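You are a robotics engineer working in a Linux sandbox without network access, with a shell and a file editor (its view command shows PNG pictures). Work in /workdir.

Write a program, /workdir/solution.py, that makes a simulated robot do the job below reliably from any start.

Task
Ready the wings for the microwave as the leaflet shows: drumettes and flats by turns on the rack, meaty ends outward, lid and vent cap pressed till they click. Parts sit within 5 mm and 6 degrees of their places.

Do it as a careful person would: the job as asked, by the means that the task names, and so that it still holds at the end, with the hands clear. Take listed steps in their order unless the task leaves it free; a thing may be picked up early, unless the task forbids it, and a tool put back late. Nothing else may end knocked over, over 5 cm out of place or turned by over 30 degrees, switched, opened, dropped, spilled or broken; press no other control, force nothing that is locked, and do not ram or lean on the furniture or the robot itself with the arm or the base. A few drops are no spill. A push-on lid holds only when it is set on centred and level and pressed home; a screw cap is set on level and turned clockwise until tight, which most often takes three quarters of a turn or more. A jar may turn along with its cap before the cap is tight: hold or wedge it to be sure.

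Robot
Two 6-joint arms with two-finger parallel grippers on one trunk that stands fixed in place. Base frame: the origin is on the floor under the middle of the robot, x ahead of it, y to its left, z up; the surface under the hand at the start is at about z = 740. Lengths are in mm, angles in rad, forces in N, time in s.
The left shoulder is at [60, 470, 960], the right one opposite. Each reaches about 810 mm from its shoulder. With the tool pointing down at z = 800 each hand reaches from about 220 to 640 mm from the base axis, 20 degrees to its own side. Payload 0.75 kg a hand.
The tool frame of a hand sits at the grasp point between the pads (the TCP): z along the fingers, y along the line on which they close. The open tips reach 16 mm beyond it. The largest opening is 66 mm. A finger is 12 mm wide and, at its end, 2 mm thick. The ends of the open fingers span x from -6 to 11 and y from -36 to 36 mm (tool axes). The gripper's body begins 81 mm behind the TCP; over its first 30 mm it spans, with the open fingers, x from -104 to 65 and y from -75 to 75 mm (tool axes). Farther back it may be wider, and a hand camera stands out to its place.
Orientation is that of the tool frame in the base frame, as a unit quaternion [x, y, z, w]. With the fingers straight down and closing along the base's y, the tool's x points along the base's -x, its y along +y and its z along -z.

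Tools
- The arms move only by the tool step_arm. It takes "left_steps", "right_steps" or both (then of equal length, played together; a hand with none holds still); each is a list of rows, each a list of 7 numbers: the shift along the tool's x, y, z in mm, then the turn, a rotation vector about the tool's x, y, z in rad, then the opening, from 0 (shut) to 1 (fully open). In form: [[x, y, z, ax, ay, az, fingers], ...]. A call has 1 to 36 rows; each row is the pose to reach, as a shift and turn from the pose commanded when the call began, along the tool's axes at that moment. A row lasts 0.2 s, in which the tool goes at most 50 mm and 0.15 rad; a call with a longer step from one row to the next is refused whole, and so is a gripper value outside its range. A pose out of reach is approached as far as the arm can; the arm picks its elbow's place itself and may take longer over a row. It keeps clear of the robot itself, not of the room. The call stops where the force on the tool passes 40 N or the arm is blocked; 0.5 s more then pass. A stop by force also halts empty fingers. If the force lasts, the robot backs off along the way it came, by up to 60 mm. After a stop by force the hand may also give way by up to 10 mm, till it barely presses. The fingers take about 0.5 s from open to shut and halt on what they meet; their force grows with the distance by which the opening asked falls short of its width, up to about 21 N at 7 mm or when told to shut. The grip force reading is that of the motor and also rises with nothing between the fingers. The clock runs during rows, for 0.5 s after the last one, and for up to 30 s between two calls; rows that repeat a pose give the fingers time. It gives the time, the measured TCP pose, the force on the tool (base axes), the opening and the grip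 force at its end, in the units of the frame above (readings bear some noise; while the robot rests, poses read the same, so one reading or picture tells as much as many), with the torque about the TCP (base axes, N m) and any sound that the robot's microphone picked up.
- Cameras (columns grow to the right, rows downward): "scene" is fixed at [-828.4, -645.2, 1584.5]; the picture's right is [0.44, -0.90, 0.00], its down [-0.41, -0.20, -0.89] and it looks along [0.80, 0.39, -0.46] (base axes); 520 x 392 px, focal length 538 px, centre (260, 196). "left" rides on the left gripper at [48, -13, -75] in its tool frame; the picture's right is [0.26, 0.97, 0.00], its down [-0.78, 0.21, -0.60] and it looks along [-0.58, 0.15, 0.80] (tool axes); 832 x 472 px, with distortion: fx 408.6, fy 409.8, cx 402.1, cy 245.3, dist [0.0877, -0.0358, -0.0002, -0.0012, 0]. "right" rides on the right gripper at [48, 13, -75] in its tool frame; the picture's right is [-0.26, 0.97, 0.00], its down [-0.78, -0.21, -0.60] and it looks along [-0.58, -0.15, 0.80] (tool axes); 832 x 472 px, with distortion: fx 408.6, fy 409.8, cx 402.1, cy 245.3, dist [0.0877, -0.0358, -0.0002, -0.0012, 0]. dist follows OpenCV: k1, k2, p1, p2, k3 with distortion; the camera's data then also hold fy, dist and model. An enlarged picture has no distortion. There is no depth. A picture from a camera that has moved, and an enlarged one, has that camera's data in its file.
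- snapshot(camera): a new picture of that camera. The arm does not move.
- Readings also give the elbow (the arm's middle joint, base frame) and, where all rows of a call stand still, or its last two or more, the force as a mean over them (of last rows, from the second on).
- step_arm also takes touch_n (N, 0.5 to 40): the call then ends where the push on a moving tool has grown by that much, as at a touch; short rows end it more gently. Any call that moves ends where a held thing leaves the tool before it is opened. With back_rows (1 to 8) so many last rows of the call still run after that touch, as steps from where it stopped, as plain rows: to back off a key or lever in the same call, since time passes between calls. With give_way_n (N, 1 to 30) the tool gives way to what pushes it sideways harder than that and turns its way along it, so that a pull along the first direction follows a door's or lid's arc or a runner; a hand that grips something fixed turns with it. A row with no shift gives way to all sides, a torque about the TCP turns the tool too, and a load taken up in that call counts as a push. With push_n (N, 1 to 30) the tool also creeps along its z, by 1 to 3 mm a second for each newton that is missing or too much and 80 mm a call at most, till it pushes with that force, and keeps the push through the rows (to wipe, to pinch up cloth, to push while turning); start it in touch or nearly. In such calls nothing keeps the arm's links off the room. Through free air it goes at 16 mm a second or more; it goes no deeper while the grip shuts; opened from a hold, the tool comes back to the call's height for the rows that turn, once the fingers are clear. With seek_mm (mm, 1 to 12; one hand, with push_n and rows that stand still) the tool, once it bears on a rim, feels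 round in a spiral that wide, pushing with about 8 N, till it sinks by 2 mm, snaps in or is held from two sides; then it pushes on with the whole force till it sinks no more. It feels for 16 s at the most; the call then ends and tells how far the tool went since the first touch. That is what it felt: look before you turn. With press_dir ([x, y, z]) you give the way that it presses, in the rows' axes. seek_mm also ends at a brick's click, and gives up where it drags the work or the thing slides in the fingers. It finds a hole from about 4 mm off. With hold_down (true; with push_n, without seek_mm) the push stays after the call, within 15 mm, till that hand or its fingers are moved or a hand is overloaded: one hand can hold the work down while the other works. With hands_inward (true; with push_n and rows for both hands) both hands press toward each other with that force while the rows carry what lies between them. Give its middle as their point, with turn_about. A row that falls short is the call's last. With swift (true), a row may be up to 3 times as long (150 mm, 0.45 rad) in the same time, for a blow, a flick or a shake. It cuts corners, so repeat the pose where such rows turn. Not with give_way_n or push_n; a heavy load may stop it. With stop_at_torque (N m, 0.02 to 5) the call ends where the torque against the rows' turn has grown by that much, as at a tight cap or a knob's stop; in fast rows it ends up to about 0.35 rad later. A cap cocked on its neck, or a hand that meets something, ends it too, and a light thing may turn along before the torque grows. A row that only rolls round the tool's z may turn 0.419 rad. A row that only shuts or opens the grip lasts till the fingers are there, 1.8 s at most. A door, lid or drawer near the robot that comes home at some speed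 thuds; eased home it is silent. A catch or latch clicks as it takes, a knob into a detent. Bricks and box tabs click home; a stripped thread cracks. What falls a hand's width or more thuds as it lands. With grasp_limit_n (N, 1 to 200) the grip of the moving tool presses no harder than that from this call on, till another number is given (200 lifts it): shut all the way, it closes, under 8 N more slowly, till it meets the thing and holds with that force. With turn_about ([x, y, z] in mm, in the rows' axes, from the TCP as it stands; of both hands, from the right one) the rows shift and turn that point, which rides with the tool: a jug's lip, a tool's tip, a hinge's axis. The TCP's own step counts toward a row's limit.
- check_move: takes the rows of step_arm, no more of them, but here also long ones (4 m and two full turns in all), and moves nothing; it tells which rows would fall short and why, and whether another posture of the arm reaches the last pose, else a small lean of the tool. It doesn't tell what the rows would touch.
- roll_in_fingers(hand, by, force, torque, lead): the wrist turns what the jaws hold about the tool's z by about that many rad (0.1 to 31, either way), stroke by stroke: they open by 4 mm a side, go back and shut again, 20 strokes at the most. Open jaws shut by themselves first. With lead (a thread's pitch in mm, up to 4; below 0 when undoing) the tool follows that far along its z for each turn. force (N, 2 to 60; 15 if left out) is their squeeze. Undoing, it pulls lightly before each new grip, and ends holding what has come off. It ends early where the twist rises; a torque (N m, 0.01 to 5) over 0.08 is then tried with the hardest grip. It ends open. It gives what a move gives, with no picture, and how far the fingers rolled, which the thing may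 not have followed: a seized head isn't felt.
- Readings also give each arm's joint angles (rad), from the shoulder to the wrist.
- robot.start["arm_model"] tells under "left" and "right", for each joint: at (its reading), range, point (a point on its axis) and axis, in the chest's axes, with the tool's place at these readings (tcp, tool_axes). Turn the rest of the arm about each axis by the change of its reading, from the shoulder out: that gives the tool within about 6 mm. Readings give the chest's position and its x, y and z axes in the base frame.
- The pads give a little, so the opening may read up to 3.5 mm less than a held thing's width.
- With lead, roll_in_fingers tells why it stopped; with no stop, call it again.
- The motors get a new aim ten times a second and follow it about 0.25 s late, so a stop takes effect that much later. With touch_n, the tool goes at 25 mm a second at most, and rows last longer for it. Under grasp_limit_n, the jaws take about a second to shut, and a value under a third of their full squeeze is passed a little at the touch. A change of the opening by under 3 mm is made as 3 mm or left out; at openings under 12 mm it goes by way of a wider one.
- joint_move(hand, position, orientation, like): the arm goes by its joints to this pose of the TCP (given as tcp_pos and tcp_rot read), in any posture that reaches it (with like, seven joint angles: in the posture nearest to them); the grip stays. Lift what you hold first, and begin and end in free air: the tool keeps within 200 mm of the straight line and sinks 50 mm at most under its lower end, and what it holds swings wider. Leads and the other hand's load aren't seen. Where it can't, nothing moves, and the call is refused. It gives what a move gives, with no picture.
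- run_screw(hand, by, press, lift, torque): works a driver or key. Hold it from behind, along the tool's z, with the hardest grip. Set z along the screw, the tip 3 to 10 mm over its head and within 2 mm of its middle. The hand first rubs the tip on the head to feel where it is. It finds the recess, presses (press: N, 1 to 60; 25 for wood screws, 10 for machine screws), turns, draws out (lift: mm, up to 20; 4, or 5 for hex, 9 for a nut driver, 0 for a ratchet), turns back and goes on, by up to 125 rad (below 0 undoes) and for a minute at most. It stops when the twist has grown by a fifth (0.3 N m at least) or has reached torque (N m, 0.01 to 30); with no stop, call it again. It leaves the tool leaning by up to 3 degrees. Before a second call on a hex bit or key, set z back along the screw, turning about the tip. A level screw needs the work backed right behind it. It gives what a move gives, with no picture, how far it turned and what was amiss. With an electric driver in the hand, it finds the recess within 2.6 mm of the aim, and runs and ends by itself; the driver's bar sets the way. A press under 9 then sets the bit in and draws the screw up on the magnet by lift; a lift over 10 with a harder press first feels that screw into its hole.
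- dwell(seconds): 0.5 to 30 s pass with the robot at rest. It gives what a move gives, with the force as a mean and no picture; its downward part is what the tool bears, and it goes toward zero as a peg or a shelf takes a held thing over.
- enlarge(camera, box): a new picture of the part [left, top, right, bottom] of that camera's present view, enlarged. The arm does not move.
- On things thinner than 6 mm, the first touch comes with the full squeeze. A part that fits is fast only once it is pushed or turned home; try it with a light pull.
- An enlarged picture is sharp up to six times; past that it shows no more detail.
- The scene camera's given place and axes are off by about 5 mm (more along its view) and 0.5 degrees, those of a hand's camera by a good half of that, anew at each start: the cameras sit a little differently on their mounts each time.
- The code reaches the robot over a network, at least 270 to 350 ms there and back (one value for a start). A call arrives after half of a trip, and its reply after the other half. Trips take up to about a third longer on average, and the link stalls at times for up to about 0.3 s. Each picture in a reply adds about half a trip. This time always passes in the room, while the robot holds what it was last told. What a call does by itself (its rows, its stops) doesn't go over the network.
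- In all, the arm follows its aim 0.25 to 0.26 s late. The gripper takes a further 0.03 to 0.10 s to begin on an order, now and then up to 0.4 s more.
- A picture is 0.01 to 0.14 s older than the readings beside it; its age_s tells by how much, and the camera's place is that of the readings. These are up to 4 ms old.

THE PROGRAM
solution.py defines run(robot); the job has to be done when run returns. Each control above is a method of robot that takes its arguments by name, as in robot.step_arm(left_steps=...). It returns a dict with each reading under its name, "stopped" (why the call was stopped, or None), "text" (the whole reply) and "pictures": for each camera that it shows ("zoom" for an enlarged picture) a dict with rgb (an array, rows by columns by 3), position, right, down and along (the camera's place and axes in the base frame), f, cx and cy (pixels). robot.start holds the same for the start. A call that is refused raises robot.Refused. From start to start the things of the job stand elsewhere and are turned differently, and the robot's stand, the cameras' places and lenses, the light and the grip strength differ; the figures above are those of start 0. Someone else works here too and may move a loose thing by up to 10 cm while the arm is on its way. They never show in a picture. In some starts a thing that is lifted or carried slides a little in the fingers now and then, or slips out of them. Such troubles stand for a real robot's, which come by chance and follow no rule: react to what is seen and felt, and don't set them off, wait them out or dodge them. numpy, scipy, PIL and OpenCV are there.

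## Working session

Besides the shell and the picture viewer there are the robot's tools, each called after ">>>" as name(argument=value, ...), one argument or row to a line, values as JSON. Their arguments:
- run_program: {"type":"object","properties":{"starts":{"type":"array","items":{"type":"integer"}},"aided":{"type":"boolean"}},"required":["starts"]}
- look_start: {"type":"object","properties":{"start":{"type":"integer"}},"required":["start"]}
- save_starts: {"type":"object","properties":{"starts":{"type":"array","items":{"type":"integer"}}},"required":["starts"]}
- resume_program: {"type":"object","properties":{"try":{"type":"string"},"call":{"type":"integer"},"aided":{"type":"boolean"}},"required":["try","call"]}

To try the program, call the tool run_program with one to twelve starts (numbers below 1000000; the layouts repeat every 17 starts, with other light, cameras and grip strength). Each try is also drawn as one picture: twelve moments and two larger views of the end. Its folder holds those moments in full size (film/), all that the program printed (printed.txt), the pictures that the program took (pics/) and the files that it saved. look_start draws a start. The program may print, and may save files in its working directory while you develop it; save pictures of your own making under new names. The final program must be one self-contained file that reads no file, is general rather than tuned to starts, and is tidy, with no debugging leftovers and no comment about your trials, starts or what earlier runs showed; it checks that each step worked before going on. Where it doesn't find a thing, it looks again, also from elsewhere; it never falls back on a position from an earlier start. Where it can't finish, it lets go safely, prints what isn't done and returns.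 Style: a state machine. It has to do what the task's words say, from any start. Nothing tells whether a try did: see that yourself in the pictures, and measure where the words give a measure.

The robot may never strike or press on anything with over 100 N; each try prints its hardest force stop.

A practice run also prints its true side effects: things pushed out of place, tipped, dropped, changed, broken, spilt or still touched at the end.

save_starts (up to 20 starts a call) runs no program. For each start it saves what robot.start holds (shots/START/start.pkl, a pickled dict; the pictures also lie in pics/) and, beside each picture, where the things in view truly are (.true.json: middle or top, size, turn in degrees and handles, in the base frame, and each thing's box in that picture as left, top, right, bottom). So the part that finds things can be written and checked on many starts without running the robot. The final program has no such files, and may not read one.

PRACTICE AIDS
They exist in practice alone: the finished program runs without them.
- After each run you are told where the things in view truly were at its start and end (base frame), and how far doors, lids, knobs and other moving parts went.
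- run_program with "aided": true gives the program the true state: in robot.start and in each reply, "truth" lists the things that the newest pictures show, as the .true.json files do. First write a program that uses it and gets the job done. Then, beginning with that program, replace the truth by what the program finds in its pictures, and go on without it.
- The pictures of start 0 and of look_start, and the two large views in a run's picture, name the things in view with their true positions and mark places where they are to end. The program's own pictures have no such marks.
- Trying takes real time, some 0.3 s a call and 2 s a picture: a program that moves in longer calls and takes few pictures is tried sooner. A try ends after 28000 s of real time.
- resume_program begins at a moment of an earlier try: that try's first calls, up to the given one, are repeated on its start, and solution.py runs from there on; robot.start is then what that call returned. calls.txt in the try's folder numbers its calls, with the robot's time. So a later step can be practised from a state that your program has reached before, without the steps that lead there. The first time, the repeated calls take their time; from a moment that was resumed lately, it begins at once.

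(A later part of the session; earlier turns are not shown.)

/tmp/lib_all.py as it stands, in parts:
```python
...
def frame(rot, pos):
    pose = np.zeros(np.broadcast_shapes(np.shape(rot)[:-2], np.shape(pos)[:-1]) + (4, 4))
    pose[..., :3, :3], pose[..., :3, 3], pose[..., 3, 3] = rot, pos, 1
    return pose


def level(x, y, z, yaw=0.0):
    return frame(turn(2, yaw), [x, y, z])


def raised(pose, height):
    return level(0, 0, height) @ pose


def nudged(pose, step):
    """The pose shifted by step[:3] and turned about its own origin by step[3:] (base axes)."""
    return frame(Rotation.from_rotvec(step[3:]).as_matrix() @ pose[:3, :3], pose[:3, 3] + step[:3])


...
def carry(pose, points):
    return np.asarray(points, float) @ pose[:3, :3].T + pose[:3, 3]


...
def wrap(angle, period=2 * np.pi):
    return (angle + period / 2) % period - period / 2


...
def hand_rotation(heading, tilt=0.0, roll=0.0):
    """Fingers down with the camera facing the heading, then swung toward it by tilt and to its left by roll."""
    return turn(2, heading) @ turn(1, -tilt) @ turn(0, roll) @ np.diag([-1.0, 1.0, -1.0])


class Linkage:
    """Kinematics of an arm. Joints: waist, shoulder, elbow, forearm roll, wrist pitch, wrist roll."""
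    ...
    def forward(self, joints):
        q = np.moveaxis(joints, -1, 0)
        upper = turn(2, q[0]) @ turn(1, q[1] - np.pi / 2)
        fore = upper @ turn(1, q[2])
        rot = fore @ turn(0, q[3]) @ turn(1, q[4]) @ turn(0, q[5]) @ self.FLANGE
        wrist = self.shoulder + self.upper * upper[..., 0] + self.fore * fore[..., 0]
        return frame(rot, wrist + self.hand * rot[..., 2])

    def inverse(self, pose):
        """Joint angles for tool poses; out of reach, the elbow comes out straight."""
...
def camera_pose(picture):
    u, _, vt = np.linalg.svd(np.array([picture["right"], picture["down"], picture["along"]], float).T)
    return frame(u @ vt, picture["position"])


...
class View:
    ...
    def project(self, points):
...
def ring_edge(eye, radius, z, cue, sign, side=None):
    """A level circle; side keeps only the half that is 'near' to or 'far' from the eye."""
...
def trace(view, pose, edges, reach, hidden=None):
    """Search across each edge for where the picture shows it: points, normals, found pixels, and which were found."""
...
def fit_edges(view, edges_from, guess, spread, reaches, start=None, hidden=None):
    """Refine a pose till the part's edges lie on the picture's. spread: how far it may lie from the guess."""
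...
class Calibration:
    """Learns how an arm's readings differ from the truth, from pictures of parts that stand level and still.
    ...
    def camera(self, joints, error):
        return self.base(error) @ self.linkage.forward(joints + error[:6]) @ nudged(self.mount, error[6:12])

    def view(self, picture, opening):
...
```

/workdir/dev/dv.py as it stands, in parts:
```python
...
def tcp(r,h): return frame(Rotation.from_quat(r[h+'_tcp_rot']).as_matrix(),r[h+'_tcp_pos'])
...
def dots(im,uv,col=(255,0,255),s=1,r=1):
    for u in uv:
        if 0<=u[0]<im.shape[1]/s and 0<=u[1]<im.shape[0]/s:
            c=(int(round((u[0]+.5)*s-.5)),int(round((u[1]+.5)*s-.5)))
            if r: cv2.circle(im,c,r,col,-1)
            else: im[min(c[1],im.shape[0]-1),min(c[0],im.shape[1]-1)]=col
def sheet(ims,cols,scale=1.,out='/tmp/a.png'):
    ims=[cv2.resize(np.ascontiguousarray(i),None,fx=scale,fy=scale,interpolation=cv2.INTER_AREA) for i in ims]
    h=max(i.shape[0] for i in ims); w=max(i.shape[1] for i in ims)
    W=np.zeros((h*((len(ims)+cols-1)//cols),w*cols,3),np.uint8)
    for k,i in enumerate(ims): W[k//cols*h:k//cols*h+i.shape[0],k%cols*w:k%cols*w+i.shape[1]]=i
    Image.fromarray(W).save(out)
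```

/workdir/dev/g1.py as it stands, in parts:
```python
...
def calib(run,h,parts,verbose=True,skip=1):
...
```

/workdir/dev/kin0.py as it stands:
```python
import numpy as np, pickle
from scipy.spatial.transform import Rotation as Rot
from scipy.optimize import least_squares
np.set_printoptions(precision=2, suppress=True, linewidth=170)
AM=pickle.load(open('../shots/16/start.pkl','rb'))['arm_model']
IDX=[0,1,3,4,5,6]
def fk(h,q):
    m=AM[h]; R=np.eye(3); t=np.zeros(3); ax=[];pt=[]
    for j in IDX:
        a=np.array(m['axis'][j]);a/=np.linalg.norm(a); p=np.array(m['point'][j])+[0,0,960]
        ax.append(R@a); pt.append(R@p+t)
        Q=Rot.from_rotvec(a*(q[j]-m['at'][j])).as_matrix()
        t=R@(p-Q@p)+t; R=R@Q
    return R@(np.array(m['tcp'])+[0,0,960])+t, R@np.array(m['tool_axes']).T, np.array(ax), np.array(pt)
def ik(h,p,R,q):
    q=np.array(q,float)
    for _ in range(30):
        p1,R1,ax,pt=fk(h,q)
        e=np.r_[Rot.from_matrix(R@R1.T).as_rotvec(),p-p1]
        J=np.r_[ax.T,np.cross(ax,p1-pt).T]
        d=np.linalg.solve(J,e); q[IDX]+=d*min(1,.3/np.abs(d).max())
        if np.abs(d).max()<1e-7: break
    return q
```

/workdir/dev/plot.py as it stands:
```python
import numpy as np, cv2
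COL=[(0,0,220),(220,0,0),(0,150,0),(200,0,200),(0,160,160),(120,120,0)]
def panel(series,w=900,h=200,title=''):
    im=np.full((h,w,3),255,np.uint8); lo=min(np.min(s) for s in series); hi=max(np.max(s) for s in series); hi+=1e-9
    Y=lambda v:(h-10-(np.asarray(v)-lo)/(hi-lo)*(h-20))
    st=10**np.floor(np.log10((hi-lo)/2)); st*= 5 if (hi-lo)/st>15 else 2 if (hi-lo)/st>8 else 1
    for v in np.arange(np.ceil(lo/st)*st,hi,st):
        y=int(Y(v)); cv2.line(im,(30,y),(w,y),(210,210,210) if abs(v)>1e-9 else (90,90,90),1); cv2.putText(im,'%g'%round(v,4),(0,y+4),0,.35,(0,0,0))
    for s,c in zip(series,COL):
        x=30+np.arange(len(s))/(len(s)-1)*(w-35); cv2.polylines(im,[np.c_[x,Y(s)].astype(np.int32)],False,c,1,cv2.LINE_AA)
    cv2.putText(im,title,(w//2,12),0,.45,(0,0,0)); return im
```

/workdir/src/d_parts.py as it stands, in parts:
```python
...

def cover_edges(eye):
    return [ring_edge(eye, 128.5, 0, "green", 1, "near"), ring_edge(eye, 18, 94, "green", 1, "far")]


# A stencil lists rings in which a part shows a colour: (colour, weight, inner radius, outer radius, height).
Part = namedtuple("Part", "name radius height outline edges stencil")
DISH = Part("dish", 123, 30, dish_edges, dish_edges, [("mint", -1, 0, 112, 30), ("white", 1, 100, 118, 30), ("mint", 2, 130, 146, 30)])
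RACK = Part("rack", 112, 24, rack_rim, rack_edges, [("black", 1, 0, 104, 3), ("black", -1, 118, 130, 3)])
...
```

View /tmp/a.png

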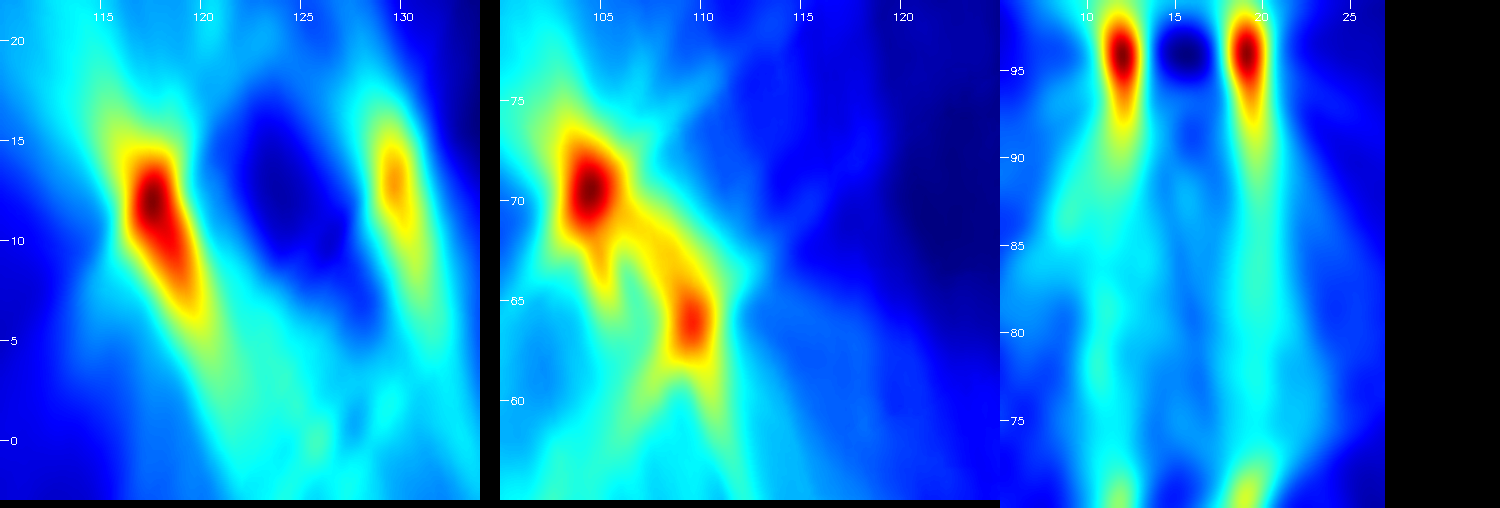

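```bash
cd /workdir/dev; cat > bundle.py <<'E'
from g1 import *
def bundle(VT,rings,spread,iters=(6,4,3,2,2),fixed=()):
    """rings: list of [r,z,cue,sign,side]; VT: list of [view,pose]"""
    rings=[list(r) for r in rings]; P=[T for v,T in VT]
    for reach in iters:
        obs=[]
        for i,(v,T0) in enumerate(VT):
            eye=carry(inv(P[i]),v.eye)
            for k,r in enumerate(rings):
                l,n,f,g=trace(v,P[i],[ring_edge(eye,*r)],reach)
                if g.sum(): obs.append((i,k,l[g,:2]/norm(l[g,:2],axis=1)[:,None],n[g],f[g],len(g)))
        nr=len(rings); x0=np.r_[np.array([r[:2] for r in rings],float).ravel(),np.concatenate([gap(T0,p) for (v,T0),p in zip(VT,P)])]
        def one(x,o):
            i,k,u,n,f,_=o; T=nudged(VT[i][1],x[2*nr+6*i:2*nr+6*i+6])
            return ((VT[i][0].project(carry(T,np.c_[u*x[2*k],np.full(len(u),x[2*k+1])]))-f)*n).sum(1)
        sg=np.full(2*nr,3.); sg[list(fixed)]=.01
        fn=lambda x:np.r_[np.concatenate([one(x,o) for o in obs])*.5,(x[:2*nr]-x0[:2*nr])/sg,(x[2*nr:].reshape(-1,6)/spread).ravel()]
        x=least_squares(fn,x0,loss='soft_l1',f_scale=max(.3,reach/10),x_scale='jac',max_nfev=12).x
        for k in range(nr): rings[k][:2]=x[2*k:2*k+2]
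        P=[nudged(T0,x[2*nr+6*i:2*nr+6*i+6]) for i,(v,T0) in enumerate(VT)]
    for k,r in enumerate(rings):
        e=np.concatenate([one(x,o) for o in obs if o[1]==k]); print('%.2f %.2f'%tuple(r[:2]),r[2:],'inl %.2f'%((abs(e)<1).sum()/sum(o[5] for o in obs if o[1]==k)),'mad %.2f'%np.median(abs(e)))
    print(np.array([gap(T0,p) for (v,T0),p in zip(VT,P)]).mean(0))
    return rings,P
if __name__=='__main__':
    VT=[]
    for run in ('010_start16','010_start9'):
        C,P,T,_=calib(run,'right',[DISH,POT,LID,CAP],False)
        for p in [p for p in P if p['kind']=='zoom' and p['cam']=='right'][7:13]:
            v=C.view(p['pic'],66); c=np.array(T['splash cover']['centre'])+[6.5,0,0]
            f=fit_edges(v,lambda e:[ring_edge(e,19,94,'green',1,'far'),ring_edge(e,117.6,10,'green',-1),ring_edge(e,129,10,'green',1,'far')],level(c[0],c[1],740),[5,5,.3,1e-3,1e-3,.01],(16,8,4,3,2))
            VT.append((v,f.pose))
    rings=[[19,94,'green',1,'far'],[12,94,'grey',1,None],[117.6,10,'green',-1,'near'],[117.6,10,'green',-1,'far'],[129,10,'green',1,'far'],[129,0,'green',1,'near'],[104.4,69,'green',-1,'near'],[109.6,62,'green',1,'near']]
    rings,P=bundle(VT,rings,[3,3,.5,.002,.002,.01])
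    ims=[]
    for (v,_),T in list(zip(VT,P))[:12:2]:
        im=v.rgb.copy()
        for r in rings: dots(im,v.project(carry(T,ring_edge(carry(inv(T),v.eye),*r).points[::2])),r=1)
        ims.append(im[:,150:700])
    sheet(ims,3,1)
E
time python3 bundle.py | grep -v '\] \['
```

```text
19.19 94.91 ['green', 1, 'far'] inl 0.87 mad 0.09
11.93 94.78 ['grey', 1, None] inl 0.93 mad 0.09
118.10 11.00 ['green', -1, 'near'] inl 0.98 mad 0.08
118.29 8.38 ['green', -1, 'far'] inl 0.70 mad 0.11
130.06 11.93 ['green', 1, 'far'] inl 0.80 mad 0.14
129.90 -0.18 ['green', 1, 'near'] inl 0.91 mad 0.10
104.20 68.28 ['green', -1, 'near'] inl 0.90 mad 0.08
109.56 61.53 ['green', 1, 'near'] inl 0.84 mad 0.11
[-0.07 -0.15  0.22 -0.01  0.    0.  ]
real	0m43.748s
user	0m45.232s
sys	0m1.404s
```

View /tmp/a.png

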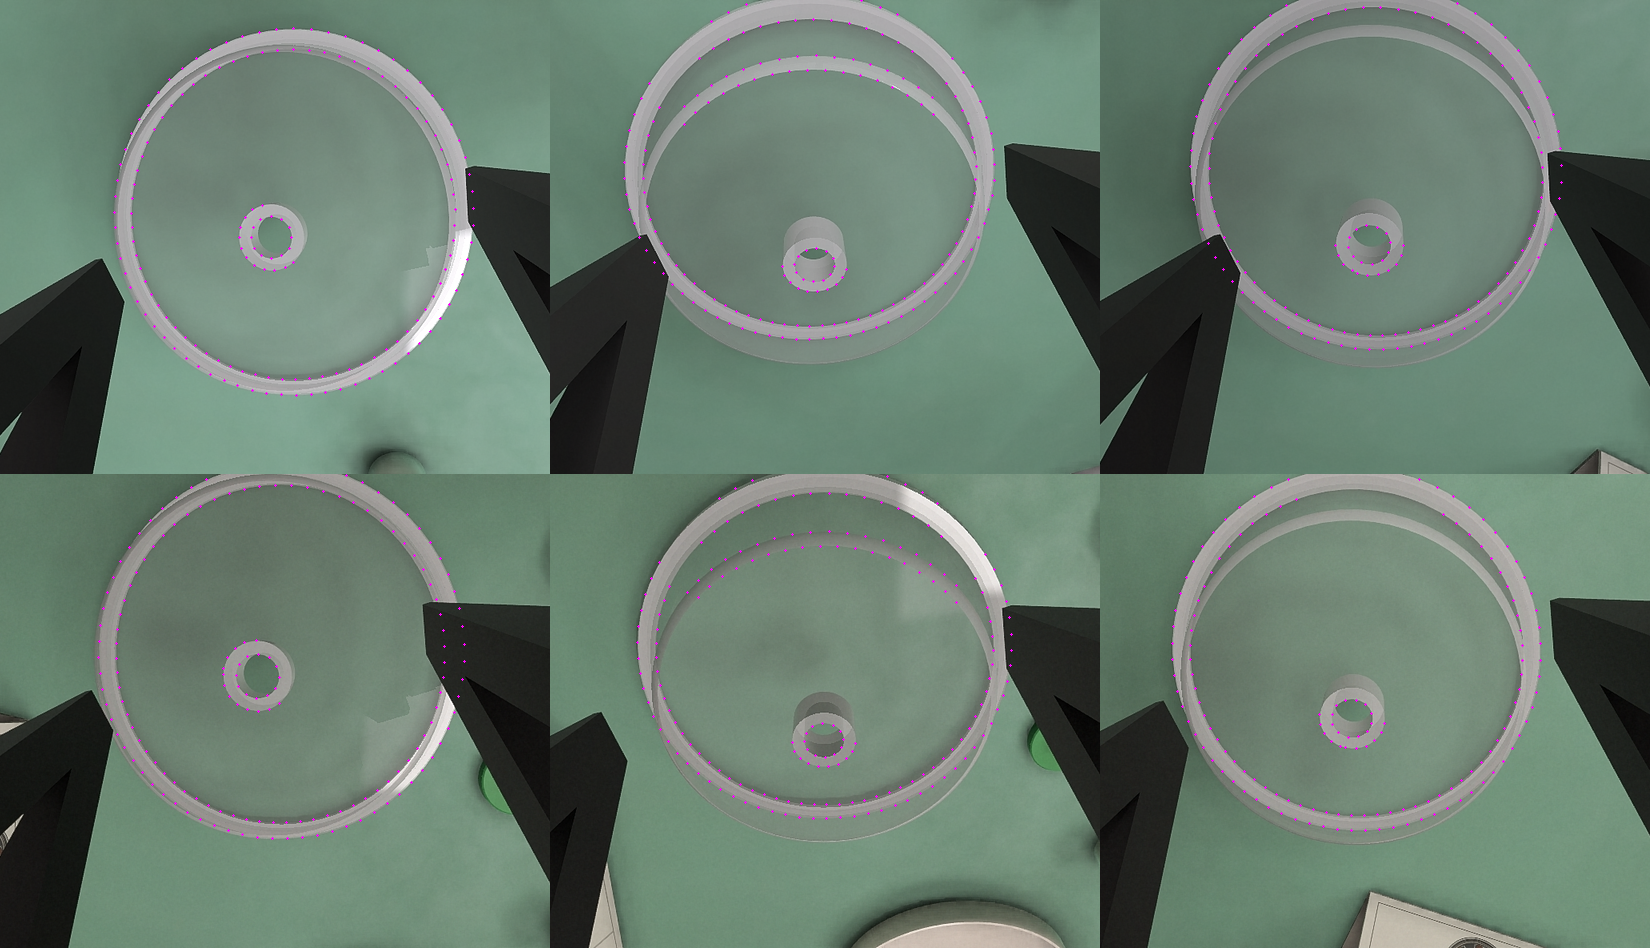

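```bash
cd /workdir/src; python3 - <<'E'
s=open('d_parts.py').read()
a=s.index('def cover_edges'); b=s.index('# A stencil lists')
s=s[:a]+'''def cover_edges(eye):
    return [ring_edge(eye, 129.8, 0, "green", 1, "near"), ring_edge(eye, 129.8, 11.5, "green", 1, "far"),
            ring_edge(eye, 118, 11, "green", -1, "near"), ring_edge(eye, 118, 8.2, "green", -1, "far"),
            ring_edge(eye, 19.1, 94.4, "green", 1, "far"), ring_edge(eye, 12, 94.4, "grey", 1)]


'''+s[b:]
open('d_parts.py','w').write(s)
E
cat > g_arm.py <<'E'


# ---------------------------------------------------------------- moving an arm

class Arm:
    """One arm with its camera. Poses given to it and by it are true ones, as far as its calibration knows."""
    PLAY = np.array([6, 13.5, 10.5, 3, 2.5, 5]) / 1000
    SAG = np.array([0, -18.5, -10, 0, 0, 0]) / 1000

    def __init__(self, robot, side):
        self.robot, self.side = robot, side
        self.linkage = Linkage(robot.start, side)
        self.take_in(robot.start)
        self.calibration = Calibration(self.linkage, inv(self.reading) @ camera_pose(robot.start["pictures"][side]))
        self.command, self.opening = self.reading, FULL_OPENING
        self.way, self.sag = np.zeros(6), self.SAG.copy()

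    def take_in(self, reply):
        self.reply = reply
        self.reading = frame(Rotation.from_quat(reply[self.side + "_tcp_rot"]).as_matrix(), reply[self.side + "_tcp_pos"])
        self.joints = self.linkage.inverse(self.reading)
        self.width = min(FULL_OPENING, reply[self.side + "_gripper_width"])
        self.force = np.array(reply.get(self.side + "_mean force", reply[self.side + "_contact_force"]))

    @property
    def tool(self):
        return self.calibration.tool(self.joints)

    def look(self):
        return self.calibration.view(self.robot.snapshot(camera=self.side)["pictures"][self.side], self.width)

    def send(self, commands, **options):
        """Run commanded poses as rows of one call."""
        steps = inv(self.command) @ np.array(commands)
        rows = np.column_stack([steps[:, :3, 3], Rotation.from_matrix(steps[:, :3, :3]).as_rotvec(),
                                np.full(len(steps), self.opening / FULL_OPENING)])
        self.take_in(self.robot.step_arm(**{self.side + "_steps": rows.tolist()}, **options))
        halted = self.reply["stopped"] or "measured one" in self.reply["text"]
        self.command = self.reading if halted else commands[-1]
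        return not halted

    def follow(self, path, **options):
        """Lead the joints along a path, commanding each past its friction and sag."""
        commands, at = [], self.joints
        for joints in path:
            moving = abs(joints - at) > 0.0006
            self.way = np.where(moving, np.sign(joints - at), self.way)
            at = np.where(moving, joints, at)
            commands.append(self.linkage.forward(at + self.sag + self.way * self.PLAY))
        if not self.send(commands, **options):
            return False
        self.sag = self.linkage.inverse(self.command) - self.joints - self.way * self.PLAY
        return True

    def move(self, goal, speed=30.0, straight=True, **options):
        """Go to a pose, easing in and out; speed is in mm a row. False if something stopped the arm."""
        start, first, last = self.tool, self.joints, self.calibration.joints(goal)
        step = gap(start, goal)

        def path(shares):
            if straight:
                return self.calibration.joints(np.array([nudged(start, step * s) for s in shares]))
            return first + np.outer(shares, last - first)

        probe = self.linkage.forward(path(np.linspace(0, 1, 13)))
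        strides = gap(probe[:-1], probe[1:])
        rows = 12 * 1.5 * max(norm(strides[:, :3], axis=1).max() / speed, norm(strides[:, 3:], axis=1).max() / 0.11)
        t = np.linspace(0, 1, int(rows) + 3)[1:]
        joints = path(t * t * (3 - 2 * t))
        return all(self.follow(part, **options) for part in np.array_split(joints, 1 + len(joints) // 25))
E
cd ../dev; cat > wrap.py <<'E'


# ======== dev only
import pickle as _pk, time as _tm, traceback as _tb
np.set_printoptions(precision=2, suppress=True, linewidth=170)
class Logged:
    def __init__(s, robot):
        s._r=robot; s.start=robot.start; s.Refused=robot.Refused; s.log=[('start',None,s._strip(robot.start))]; s.truth={}; s.npic=0
        s._truth(robot.start)
    def _strip(s,r):
        d={k:v for k,v in r.items() if k!='pictures'}
        d['pictures']={c:{k:v for k,v in p.items() if k!='rgb'} for c,p in r.get('pictures',{}).items()}
        return d
    def _truth(s,r):
        if r.get('truth') is not None: s.seen=r['truth']; s.truth.update({t['name']:t for t in r['truth']})
    def __getattr__(s,name):
        def call(**k):
            try: r=getattr(s._r,name)(**k)
            except s.Refused as e:
                s.log.append((name,k,{'refused':str(e),'pictures':{}})); raise
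            s.log.append((name,k,s._strip(r))); s._truth(r); return r
        return call
    def save(s): _pk.dump(s.log,open('log.pkl','wb'))
def odd(reply):
    return [x for x in reply['text'].split('\n') if not x.startswith(('left_','right_','clock','chest','left joints','right joints','head '))]
E
cat > u1.py <<'E'
def run(robot):
    r=Logged(robot); rng=np.random.default_rng(1)
    try:
        for side,base in (('right',[430,-100,850]),('left',[450,60,850])):
            A=Arm(r,side); E=[]
            hd={'right':.7,'left':-.7}[side]
            A.move(frame(hand_rotation(hd),base),straight=False)
            for i in range(12):
                goal=frame(hand_rotation(hd+rng.uniform(-.3,.3),rng.uniform(0,.2)),np.array(base)+rng.uniform(-25,25,3))
                e=[]
                for k in range(4):
                    A.move(goal); e.append(gap(goal,A.tool))
                A.move(raised(goal,-25),speed=8); e.append(gap(raised(goal,-25),A.tool))
                E.append(e)
            E=np.array(E); print(side,'rms pos',np.sqrt((E[...,:3]**2).sum(-1).mean(0)),'max',norm(E[...,:3],axis=-1).max(0),'rot',np.degrees(np.sqrt((E[...,3:]**2).sum(-1).mean(0))),A.sag*1000)
            A.move(frame(hand_rotation(0),[330,{'right':-400,'left':400}[side],1000]),straight=False)
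    finally: r.save()
E
cat > mk.sh <<'E'
#!/bin/bash
# mk.sh [devfile]: builds solution.py
cd /workdir; cat src/[a-z]_*.py > solution.py
if [ -n "$1" ]; then cat dev/wrap.py dev/$1 >> solution.py; fi
python3 -m py_compile solution.py && wc -l solution.py
E
chmod +x mk.sh; ./mk.sh u1.py
```

```text
561 solution.py
```

>>> run_program(
  starts=[1,5],
  aided=true,
)

```text
start 1: the program ran to its end; ended at 206 s after 125 calls; force stops 0; side effects: none; picture: runs/012_start1/film.png
truly, at the start (base frame, mm): round baking dish middle [499.0, -101.0, 755.0], turned 89.0 degrees; crisping rack middle [647.0, 197.0, 752.0], turned -84.0 degrees; barbecue drumette middle [329.0, 309.0, 762.0], turned 0.0 degrees; honey wing flat middle [417.0, 240.0, 760.0], turned -7.0 degrees; barbecue drumette middle [315.0, 118.0, 762.0], turned 174.0 degrees; honey wing flat middle [413.0, 176.0, 760.0], turned -2.0 degrees; barbecue drumette middle [323.0, 246.0, 762.0], turned 179.0 degrees; honey wing flat middle [421.0, 304.0, 760.0], turned -9.0 degrees; barbecue drumette middle [320.0, 182.0, 762.0], turned 1.0 degrees; honey wing flat middle [410.0, 112.0, 760.0], turned 172.0 degrees; sauce pot middle [397.0, -297.0, 764.0], turned -137.0 degrees; splash cover middle [551.0, -533.0, 787.0], turned -106.0 degrees; sauce pot lid middle [317.0, -384.0, 751.0], turned 16.0 degrees; vent cap middle [309.0, -544.0, 748.0], turned 123.0 degrees; wing pan middle [369.0, 211.0, 747.0], turned -94.0 degrees
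truly, at the end (base frame, mm): round baking dish middle [436.0, -79.0, 755.0], turned 89.0 degrees; crisping rack middle [647.0, 197.0, 752.0], turned -84.0 degrees; barbecue drumette middle [329.0, 309.0, 762.0], turned 0.0 degrees; honey wing flat middle [417.0, 240.0, 760.0], turned -7.0 degrees; barbecue drumette middle [315.0, 118.0, 762.0], turned 174.0 degrees; honey wing flat middle [413.0, 176.0, 760.0], turned -2.0 degrees; barbecue drumette middle [323.0, 246.0, 762.0], turned 179.0 degrees; honey wing flat middle [421.0, 304.0, 760.0], turned -9.0 degrees; barbecue drumette middle [320.0, 182.0, 762.0], turned 1.0 degrees; honey wing flat middle [410.0, 112.0, 760.0], turned 172.0 degrees; sauce pot middle [397.0, -297.0, 764.0], turned -137.0 degrees; splash cover middle [551.0, -533.0, 787.0], turned -106.0 degrees; sauce pot lid middle [317.0, -384.0, 751.0], turned 16.0 degrees; vent cap middle [309.0, -544.0, 748.0], turned 123.0 degrees; wing pan middle [369.0, 211.0, 747.0], turned -94.0 degrees
right rms pos [2.   2.19 2.18 2.24 2.13] max [3.78 4.38 3.02 3.91 4.03] rot [0.41 0.4  0.45 0.38 0.41] [ 1.63 -9.25  3.24  6.75 -8.39 -5.78]
left rms pos [3.02 3.49 4.02 4.34 3.52] max [5.22 6.04 6.34 7.34 5.8 ] rot [0.47 0.61 0.64 0.57 0.39] [ -0.42 -11.16   1.91   5.56  -4.85  -0.86]

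start 5: the program ran to its end; ended at 206 s after 125 calls; force stops 0; side effects: none; picture: runs/012_start5/film.png
truly, at the start (base frame, mm): round baking dish middle [547.0, 30.0, 755.0], turned 74.0 degrees; crisping rack middle [708.0, 340.0, 752.0], turned -90.0 degrees; barbecue drumette middle [425.0, 435.0, 762.0], turned 4.0 degrees; honey wing flat middle [518.0, 371.0, 760.0], turned -3.0 degrees; barbecue drumette middle [424.0, 243.0, 762.0], turned 178.0 degrees; honey wing flat middle [518.0, 307.0, 760.0], turned 2.0 degrees; barbecue drumette middle [423.0, 371.0, 762.0], turned -177.0 degrees; honey wing flat middle [517.0, 435.0, 760.0], turned -5.0 degrees; barbecue drumette middle [425.0, 307.0, 762.0], turned 5.0 degrees; honey wing flat middle [519.0, 243.0, 760.0], turned 176.0 degrees; sauce pot middle [383.0, -174.0, 764.0], turned -66.0 degrees; splash cover middle [615.0, -302.0, 787.0], turned 108.0 degrees; sauce pot lid middle [380.0, -359.0, 751.0], turned -117.0 degrees; vent cap middle [364.0, -446.0, 748.0], turned 69.0 degrees; wing pan middle [471.0, 339.0, 747.0], turned -90.0 degrees
truly, at the end (base frame, mm): round baking dish middle [547.0, 30.0, 755.0], turned 74.0 degrees; crisping rack middle [708.0, 340.0, 752.0], turned -90.0 degrees; barbecue drumette middle [425.0, 435.0, 762.0], turned 4.0 degrees; honey wing flat middle [518.0, 371.0, 760.0], turned -3.0 degrees; barbecue drumette middle [424.0, 243.0, 762.0], turned 178.0 degrees; honey wing flat middle [518.0, 307.0, 760.0], turned 2.0 degrees; barbecue drumette middle [423.0, 371.0, 762.0], turned -177.0 degrees; honey wing flat middle [517.0, 435.0, 760.0], turned -5.0 degrees; barbecue drumette middle [425.0, 307.0, 762.0], turned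 5.0 degrees; honey wing flat middle [519.0, 243.0, 760.0], turned 176.0 degrees; sauce pot middle [367.0, -239.0, 764.0], turned -64.0 degrees; splash cover middle [615.0, -302.0, 787.0], turned 108.0 degrees; sauce pot lid middle [380.0, -359.0, 751.0], turned -117.0 degrees; vent cap middle [364.0, -446.0, 748.0], turned 69.0 degrees; wing pan middle [471.0, 339.0, 747.0], turned -90.0 degrees
right rms pos [2.18 2.39 3.33 3.38 2.46] max [3.83 3.74 5.49 6.21 5.14] rot [0.42 0.46 0.56 0.52 0.32] [-1.08 -6.3  -4.25 -4.72 -0.64 -0.64]
left rms pos [3.41 4.54 5.16 4.68 2.71] max [6.81 7.89 8.46 9.4  4.9 ] rot [0.56 0.61 0.69 0.68 0.49] [ -2.1  -11.93   2.01  -4.92  -6.01   1.7 ]
```

```bash
cd /workdir/dev; cat > s1.py <<'E'
from dv import *
def joint_trace(run,h):
    L=pickle.load(open(f'../runs/{run}/log.pkl','rb')); st=L[0][2]; K=Linkage(st,h); cmd=tcp(st,h); out=[]
    for n,k,r in L[1:]:
        if n=='step_arm' and h+'_steps' in k:
            rows=np.array(k[h+'_steps']); cs=cmd@frame(Rotation.from_rotvec(rows[:,3:6]).as_matrix(),rows[:,:3]); cmd=cs[-1]
            out.append((K.inverse(cs),K.inverse(tcp(r,h)),r))
    return out
if __name__=='__main__':
    O=joint_trace('012_start5','left')
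    np.set_printoptions(precision=1,formatter={'float':lambda x:'%6.1f'%x})
    for a,b in list(zip(O,O[1:]))[:26]:
        print(len(b[0]),'dcmd',(b[0][-1]-a[0][-1])*1e3,'dq',(b[1]-a[1])*1e3,'lag',(b[0][-1]-b[1])*1e3)
E
python3 s1.py
```

```text
3 dcmd [  34.4  -54.8   48.5   -4.7   25.3  157.8] dq [  24.1  -25.3   35.6   -5.4   20.5  156.1] lag [   3.7  -31.7   18.4   -1.3   -4.9    6.0]
2 dcmd [ -13.8   -2.5  -29.1    9.6    0.0    1.7] dq [  -7.6   -0.1  -35.9    9.9   16.2   -0.0] lag [  -2.5  -34.1   25.2   -1.7  -21.1    7.7]
2 dcmd [  17.8   -2.4   48.8  -12.4  -21.4    1.7] dq [  10.6   -3.9   54.6   -9.6  -37.2    3.1] lag [   4.7  -32.6   19.4   -4.4   -5.3    6.3]
2 dcmd [ -16.8   28.5  -47.8    9.3   25.8  -11.4] dq [  -9.1    0.4  -27.4    6.7   21.0   -1.3] lag [  -3.0   -4.5   -1.0   -1.8   -0.5   -3.8]
6 dcmd [  16.0   24.2   62.2   -9.2  -68.9   -0.0] dq [   7.6   26.4   34.0   -3.7  -51.1   -0.8] lag [   5.5   -6.6   27.3   -7.3  -18.3   -3.0]
3 dcmd [   2.4 -114.4   62.5   -1.4  -24.5   11.6] dq [   6.0  -84.5   63.2   -5.0  -27.7    5.2] lag [   1.9  -36.5   26.6   -3.7  -15.1    3.3]
2 dcmd [ -15.6   -2.8  -21.7    9.2    8.2  -13.1] dq [  -7.0  -11.9    3.5    6.4   -2.1    0.6] lag [  -6.7  -27.5    1.4   -0.9   -4.8  -10.4]
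2 dcmd [  15.4   36.0   -4.2   -9.3    5.3   -3.7] dq [   5.3    8.6  -12.5   -5.6   12.6   -4.3] lag [   3.4   -0.0    9.7   -4.6  -12.0   -9.8]
2 dcmd [ -13.9    0.0   29.3    8.3  -12.2   10.6] dq [  -3.0    7.8   12.5    3.3   -6.2   -1.8] lag [  -7.5   -7.9   26.6    0.3  -18.0    2.7]
5 dcmd [  12.7   17.3   34.8   -6.7  -64.6    2.3] dq [   1.2   12.5   39.9   -0.2  -63.2    1.3] lag [   4.0   -3.2   21.6   -6.1  -19.5    3.7]
3 dcmd [ -16.6   56.1 -142.6  -10.9   16.0   77.8] dq [  -9.2   57.1 -127.7  -11.5    7.9   72.1] lag [  -3.3   -4.2    6.7   -5.6  -11.4    9.4]
2 dcmd [  16.6  -28.0   27.2   -0.0    3.1    5.7] dq [   8.6    1.2   14.0   -1.8    5.8   10.9] lag [   4.7  -33.3   19.9   -3.8  -14.0    4.2]
2 dcmd [ -16.0   -2.2  -28.9    8.3   -7.7  -15.1] dq [  -8.7   -4.3  -19.5    8.3   -9.8   -7.9] lag [  -2.6  -31.3   10.4   -3.8  -11.9   -3.0]
2 dcmd [  16.7   29.1   32.6  -12.0   12.2   12.8] dq [  12.9    1.4   33.7  -11.5    8.0    1.4] lag [   1.1   -3.6    9.4   -4.2   -7.7    8.4]
5 dcmd [ -20.3   27.2   12.2   10.7  -66.6    2.1] dq [ -12.4   28.7    3.6    6.1  -62.0    7.3] lag [  -6.8   -5.0   18.0    0.4  -12.3    3.2]
4 dcmd [  49.4 -163.0  130.3  -27.3  -22.1  109.7] dq [  39.4 -138.1  134.6  -25.2  -28.5  113.3] lag [   3.2  -30.0   13.7   -1.7   -5.8   -0.4]
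2 dcmd [ -14.0   29.1  -25.2    9.9   11.5  -13.6] dq [  -6.1    0.3  -15.8   11.9   15.9  -10.0] lag [  -4.6   -1.2    4.3   -3.7  -10.2   -3.9]
2 dcmd [  16.1    1.8   32.5  -14.0  -14.4   16.5] dq [   5.0    1.7   24.2   -9.9  -15.7    1.3] lag [   6.5   -1.0   12.6   -7.8   -8.9   11.3]
2 dcmd [ -12.9    0.0  -33.7    7.9   11.3    5.2] dq [  -0.7   -0.1  -21.7    2.8   10.3    7.8] lag [  -5.6   -0.9    0.6   -2.7   -7.9    8.7]
7 dcmd [  -0.0   28.0   64.3   -7.4  -70.9   -0.0] dq [  -0.6   26.6   51.2   -4.8  -72.3    5.1] lag [  -5.0    0.5   13.7   -5.3   -6.5    3.6]
7 dcmd [ -60.7  144.9 -383.3   53.2  305.3 -471.1] dq [ -59.7  152.3 -380.8   51.9  308.2 -458.7] lag [  -6.0   -6.8   11.2   -4.0   -9.4   -8.8]
2 dcmd [  -1.0  -34.4   39.5  -10.7  -12.9   -2.4] dq [  -1.7    2.7    9.4   -6.1    2.9   -1.2] lag [  -5.3  -43.9   41.3   -8.7  -25.2  -10.1]
2 dcmd [  12.7  -10.0    9.1    7.4  -10.8   -1.2] dq [   2.1  -12.2   20.5    0.8  -21.7   -8.9] lag [   5.4  -41.7   29.9   -2.2  -14.3   -2.4]
2 dcmd [ -13.4   29.1  -32.4   -0.0   15.9   17.7] dq [  -3.0    2.7  -25.0    0.3   13.3    7.9] lag [  -5.0  -15.3   22.5   -2.5  -11.7    7.4]
7 dcmd [  13.3   17.2   84.0   -0.0  -74.6  -10.7] dq [   6.3    6.4   89.0    0.8  -76.6    5.3] lag [   2.0   -4.5   17.5   -3.2   -9.7   -8.6]
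7 dcmd [ -34.6 -235.2  402.9  -41.5 -318.4  356.6] dq [ -28.4 -209.4  400.1  -36.7 -313.2  338.5] lag [  -4.2  -30.3   20.2   -8.0  -14.9    9.5]
```

```bash
cd /workdir/dev; cat > s2.py <<'E'
from s1 import *
np.set_printoptions(precision=1,formatter={'float':lambda x:'%6.1f'%x})
for h in ('left','right'):
  O=joint_trace('012_start5',h); sg=np.array([-1,1,1,-1,1,-1] if h=='left' else [1]*6)
  raw=lambda o:np.array(o[2][h+'_joint angles'])[[0,1,3,4,5,6]]*sg+[0,.1963,-.1963,0,0,0]
  for a,b in list(zip(O,O[1:]))[:16]:
    print(len(b[0]),'q3 %.2f'%b[1][2],'dcmd',(b[0][-1]-a[0][-1])*1e3,'draw',(raw(b)-raw(a))*1e3,'lag',(b[0][-1]-raw(b))*1e3,b[2][h+'_contact_force'])
E
python3 s2.py; cat t5.py; cat o8.py | head -40
```

```text
3 q3 0.67 dcmd [  34.4  -54.8   48.5   -4.7   25.3  157.8] draw [  25.0  -26.0   37.0   -4.0   19.0  153.0] lag [   2.8  -33.0   21.0   -3.0   -7.4    7.2] [12.2, -13.1, -1.3]
2 q3 0.64 dcmd [ -13.8   -2.5  -29.1    9.6    0.0    1.7] draw [  -7.0   -2.0  -33.0    9.0   14.0    4.0] lag [  -3.9  -33.4   24.9   -2.4  -21.4    4.9] [-3.1, 3.7, -3.8]
2 q3 0.69 dcmd [  17.8   -2.4   48.8  -12.4  -21.4    1.7] draw [   8.0   -1.0   50.0  -10.0  -35.0    2.0] lag [   5.9  -34.8   23.8   -4.8   -7.8    4.6] [11.9, -12.2, -1.7]
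2 q3 0.66 dcmd [ -16.8   28.5  -47.8    9.3   25.8  -11.4] draw [  -7.0    0.0  -24.0    6.0   19.0   -2.0] lag [  -4.0   -6.3   -0.0   -1.5   -1.0   -4.8] [-9.3, 9.6, -0.6]
6 q3 0.70 dcmd [  16.0   24.2   62.2   -9.2  -68.9   -0.0] draw [   7.0   26.0   33.0   -5.0  -50.0    0.0] lag [   5.0   -8.1   29.2   -5.6  -19.9   -4.8] [-0.1, -1.4, 2.6]
3 q3 0.76 dcmd [   2.4 -114.4   62.5   -1.4  -24.5   11.6] draw [   6.0  -86.0   64.0   -3.0  -28.0    5.0] lag [   1.5  -36.4   27.7   -4.0  -16.3    1.8] [9.4, -10.1, -1.3]
2 q3 0.76 dcmd [ -15.6   -2.8  -21.7    9.2    8.2  -13.1] draw [  -7.0  -10.0    2.0    7.0    0.0   -2.0] lag [  -7.1  -29.3    4.0   -1.8   -8.1   -9.4] [5.7, -5.2, -2.9]
2 q3 0.75 dcmd [  15.4   36.0   -4.2   -9.3    5.3   -3.7] draw [   5.0    7.0  -10.0   -7.0    9.0   -3.0] lag [   3.3   -0.3    9.8   -4.1  -11.8  -10.1] [-6.8, 5.6, 0.9]
2 q3 0.76 dcmd [ -13.9    0.0   29.3    8.3  -12.2   10.6] draw [  -4.0    9.0   14.0    3.0   -7.0   -2.0] lag [  -6.6   -9.3   25.1    1.2  -17.0    2.5] [1.0, -0.8, 2.8]
5 q3 0.80 dcmd [  12.7   17.3   34.8   -6.7  -64.6    2.3] draw [   2.0   12.0   38.0    0.0  -63.0    4.0] lag [   4.1   -4.0   22.0   -5.5  -18.6    0.9] [-2.3, 0.8, 1.6]
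3 q3 0.68 dcmd [ -16.6   56.1 -142.6  -10.9   16.0   77.8] draw [  -9.0   57.0 -129.0  -10.0   10.0   69.0] lag [  -3.4   -5.0    8.4   -6.4  -12.6    9.6] [-10.8, 11.2, 0.0]
2 q3 0.69 dcmd [  16.6  -28.0   27.2   -0.0    3.1    5.7] draw [   9.0    2.0   14.0   -4.0    6.0   13.0] lag [   4.2  -35.0   21.6   -2.4  -15.5    2.4] [6.8, -7.8, -2.5]
2 q3 0.67 dcmd [ -16.0   -2.2  -28.9    8.3   -7.7  -15.1] draw [  -9.0   -5.0  -19.0   11.0  -11.0   -9.0] lag [  -2.8  -32.2   11.7   -5.1  -12.1   -3.8] [10.7, -9.5, -1.8]
2 q3 0.70 dcmd [  16.7   29.1   32.6  -12.0   12.2   12.8] draw [  13.0    2.0   35.0  -12.0    9.0    2.0] lag [   0.9   -5.1    9.3   -5.1   -9.0    7.0] [-6.0, 5.2, 1.3]
5 q3 0.71 dcmd [ -20.3   27.2   12.2   10.7  -66.6    2.1] draw [ -13.0   28.0    5.0    7.0  -67.0    7.0] lag [  -6.3   -5.9   16.5   -1.3   -8.6    2.2] [2.1, -1.0, 2.4]
4 q3 0.84 dcmd [  49.4 -163.0  130.3  -27.3  -22.1  109.7] draw [  41.0 -138.0  131.0  -25.0  -22.0  111.0] lag [   2.1  -30.8   15.8   -3.6   -8.7    0.9] [11.2, -11.5, -1.4]
4 q3 1.23 dcmd [  78.9 -110.2  231.5  -46.8 -318.6   88.9] draw [  70.0  -85.0  235.0  -47.0 -322.0   72.0] lag [   6.5  -21.5   10.2   -9.5   -3.5   15.4] [8.7, 8.2, -2.1]
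2 q3 1.22 dcmd [ -15.1    0.0  -24.6    8.8    9.1    4.8] draw [  -6.0   -4.0   -3.0    9.0    3.0    3.0] lag [  -2.6  -17.5  -11.4   -9.8    2.6   17.2] [1.0, 3.1, -4.2]
2 q3 1.23 dcmd [  15.6   31.5   22.3  -10.8    0.8    1.2] draw [   9.0    7.0    8.0  -16.0   -2.0   12.0] lag [   4.0    7.1    3.0   -4.6    5.4    6.4] [1.5, 0.7, 4.0]
2 q3 1.22 dcmd [ -16.9  -29.1  -30.3   15.4    2.9  -19.6] draw [  -7.0   -3.0  -15.0   13.0    7.0  -12.0] lag [  -5.9  -19.1  -12.4   -2.1    1.3   -1.2] [-1.5, 0.5, -4.5]
7 q3 1.24 dcmd [  12.6   70.8   43.2   -7.5  -66.4   11.8] draw [   2.0   43.0   24.0    0.0  -63.0    4.0] lag [   4.8    8.7    6.8   -9.6   -2.1    6.6] [1.2, -0.2, 2.3]
3 q3 1.23 dcmd [ -57.6  -49.1  -25.0    7.2   56.6    6.2] draw [ -45.0  -19.0  -10.0    5.0   51.0    5.0] lag [  -7.8  -21.4   -8.1   -7.4    3.5    7.8] [-0.4, -0.9, -4.0]
2 q3 1.24 dcmd [   0.0   -3.0   27.1  -10.5    0.0    0.6] draw [  -4.0   -3.0    8.0   -2.0    7.0    0.0] lag [  -3.8  -21.4   11.0  -15.9   -3.5    8.4] [8.3, 8.5, -3.2]
2 q3 1.23 dcmd [  14.7   -0.0  -24.3   -1.7  -11.1  -11.1] draw [   4.0    0.0  -14.0   -7.0   -5.0   -4.0] lag [   6.9  -21.4    0.6  -10.6   -9.6    1.3] [0.2, 0.4, -4.3]
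2 q3 1.26 dcmd [  -0.0   27.6   33.8    7.3   -3.6   16.4] draw [   1.0    0.0   30.0    4.0  -12.0    6.0] lag [   5.9    6.2    4.4   -7.3   -1.2   11.7] [2.9, 1.0, 2.7]
5 q3 1.24 dcmd [ -13.8   44.0  -22.5   -6.9  -49.4    1.0] draw [  -1.0   45.0  -19.0   -6.0  -39.0    1.0] lag [  -6.9    5.1    0.9   -8.2  -11.6   11.7] [-4.9, -5.2, 2.1]
4 q3 1.14 dcmd [  22.5  -43.5 -108.8   47.4  190.5 -219.0] draw [  10.0  -19.0  -98.0   47.0  176.0 -207.0] lag [   5.7  -19.3   -9.9   -7.8    2.9   -0.3] [0.5, 0.2, -3.7]
2 q3 1.12 dcmd [ -12.8   31.8  -14.7  -11.5   12.1   -3.7] draw [  -3.0   10.0  -24.0   -5.0   20.0  -11.0] lag [  -4.2    2.5   -0.6  -14.3   -5.0    7.0] [-8.7, -7.8, 1.2]
2 q3 1.13 dcmd [  15.2  -32.0   29.6   -2.0  -12.5   21.2] draw [   5.0   -3.0   12.0   -7.0   -6.0   14.0] lag [   6.0  -26.6   17.0   -9.3  -11.5   14.1] [8.4, 8.3, -3.1]
2 q3 1.14 dcmd [  -0.0   -3.2    0.0   10.5   -4.5  -14.4] draw [   0.0   -9.0    9.0    5.0  -12.0    0.0] lag [   6.0  -20.8    8.0   -3.8   -4.0   -0.3] [7.4, 6.6, -3.6]
6 q3 1.15 dcmd [ -14.9   70.9    9.6    1.5  -47.8   -5.3] draw [  -5.0   40.0   12.0    7.0  -50.0  -10.0] lag [  -3.9   10.1    5.6   -9.3   -1.8    4.5] [0.7, 1.2, 2.7]
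4 q3 1.12 dcmd [ -40.0  -67.6  -30.0  -18.0  136.8  156.6] draw [ -39.0  -31.0  -28.0  -20.0  141.0  151.0] lag [  -4.9  -26.5    3.6   -7.3   -6.0   10.1] [-0.3, 0.1, -4.9]
def run(robot):
    g=Rig(robot)
    D=np.radians
    import io,contextlib
    try:
      with contextlib.redirect_stdout(io.StringIO()):
        p=np.array([450.,200,860]); R=tool(D(-30),D(10))
        r=g.call('joint_move',hand='left',position=list(p),orientation=list(Rot.from_matrix(R).as_quat()))
        g.cmd['left']=(p,R); T=r['text']
        for ax in range(3):
            e=np.eye(3)[ax]
            for s in list(range(2,22,2))+list(range(18,-22,-2))+list(range(-18,1,2)):
                g.move('left',p+e*s,R)
        for ax in range(3):
            e=np.eye(3)[ax]
            for s in [1,2,3,4,3,2,1,0,-1,-2,-3,-4,-3,-2,-1,0]:
                g.move('left',p,rv(e*D(s*.6))@R)
        r=g.call('dwell',seconds=3)
      print(T,r['text'])
    finally:
        g.save()
from kin0 import *
import glob,sys
try:
    import matplotlib; matplotlib.use('Agg'); import matplotlib.pyplot as plt
except Exception as e: print(e); plt=None
rows={}
for st in (3,8):
    L=pickle.load(open(sorted(glob.glob(f'../runs/*_start{st}'))[-1]+'/log.pkl','rb'))
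    Q=[];C=[];E=[]
    for n,k,r in L:
        if n=='step_arm':
            q=np.array(r['left_joint angles']); qc=ik('left',*k['cmd']['left'],q)
            Q.append(q[IDX]);C.append(qc[IDX]);E.append(np.array(r['left_tcp_pos'])-k['cmd']['left'][0])
    Q,C,E=map(np.array,(Q,C,E)); rows[st]=(Q,C,E)
if plt:
    f,a=plt.subplots(7,2,figsize=(18,16))
    for c,(Q,C,E) in enumerate(rows.values()):
        for j in range(6): a[j,c].plot((C[:,j]-C[-1,j])*1000); a[j,c].plot((Q[:,j]-C[-1,j])*1000,'.-'); a[j,c].plot((C[:,j]-Q[:,j])*1000); a[j,c].grid()
        a[6,c].plot(E); a[6,c].grid()
    plt.tight_layout(); plt.savefig('/tmp/a.png',dpi=90)
from plot import *
from PIL import Image
cols=[]
for Q,C,E in rows.values():
    cols.append(np.vstack([panel([(C[:,j]-C[-1,j])*1000,(Q[:,j]-C[-1,j])*1000,(C[:,j]-Q[:,j])*1000],title=f'j{j+1}') for j in range(6)]+[panel(list(E.T))]))
Image.fromarray(np.hstack(cols)).save('/tmp/a.png')
```

```bash
cd /workdir/dev; sed -i 's|sorted(glob.glob(f.\.\./runs/\*_start{st}.))\[-1\]|f"../runs/009_start{st}"|' o8.py; python3 o8.py; python3 -c "
from PIL import Image; print(Image.open('/tmp/a.png').size)"
```

```text
No module named 'matplotlib'
(1800, 1400)
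```

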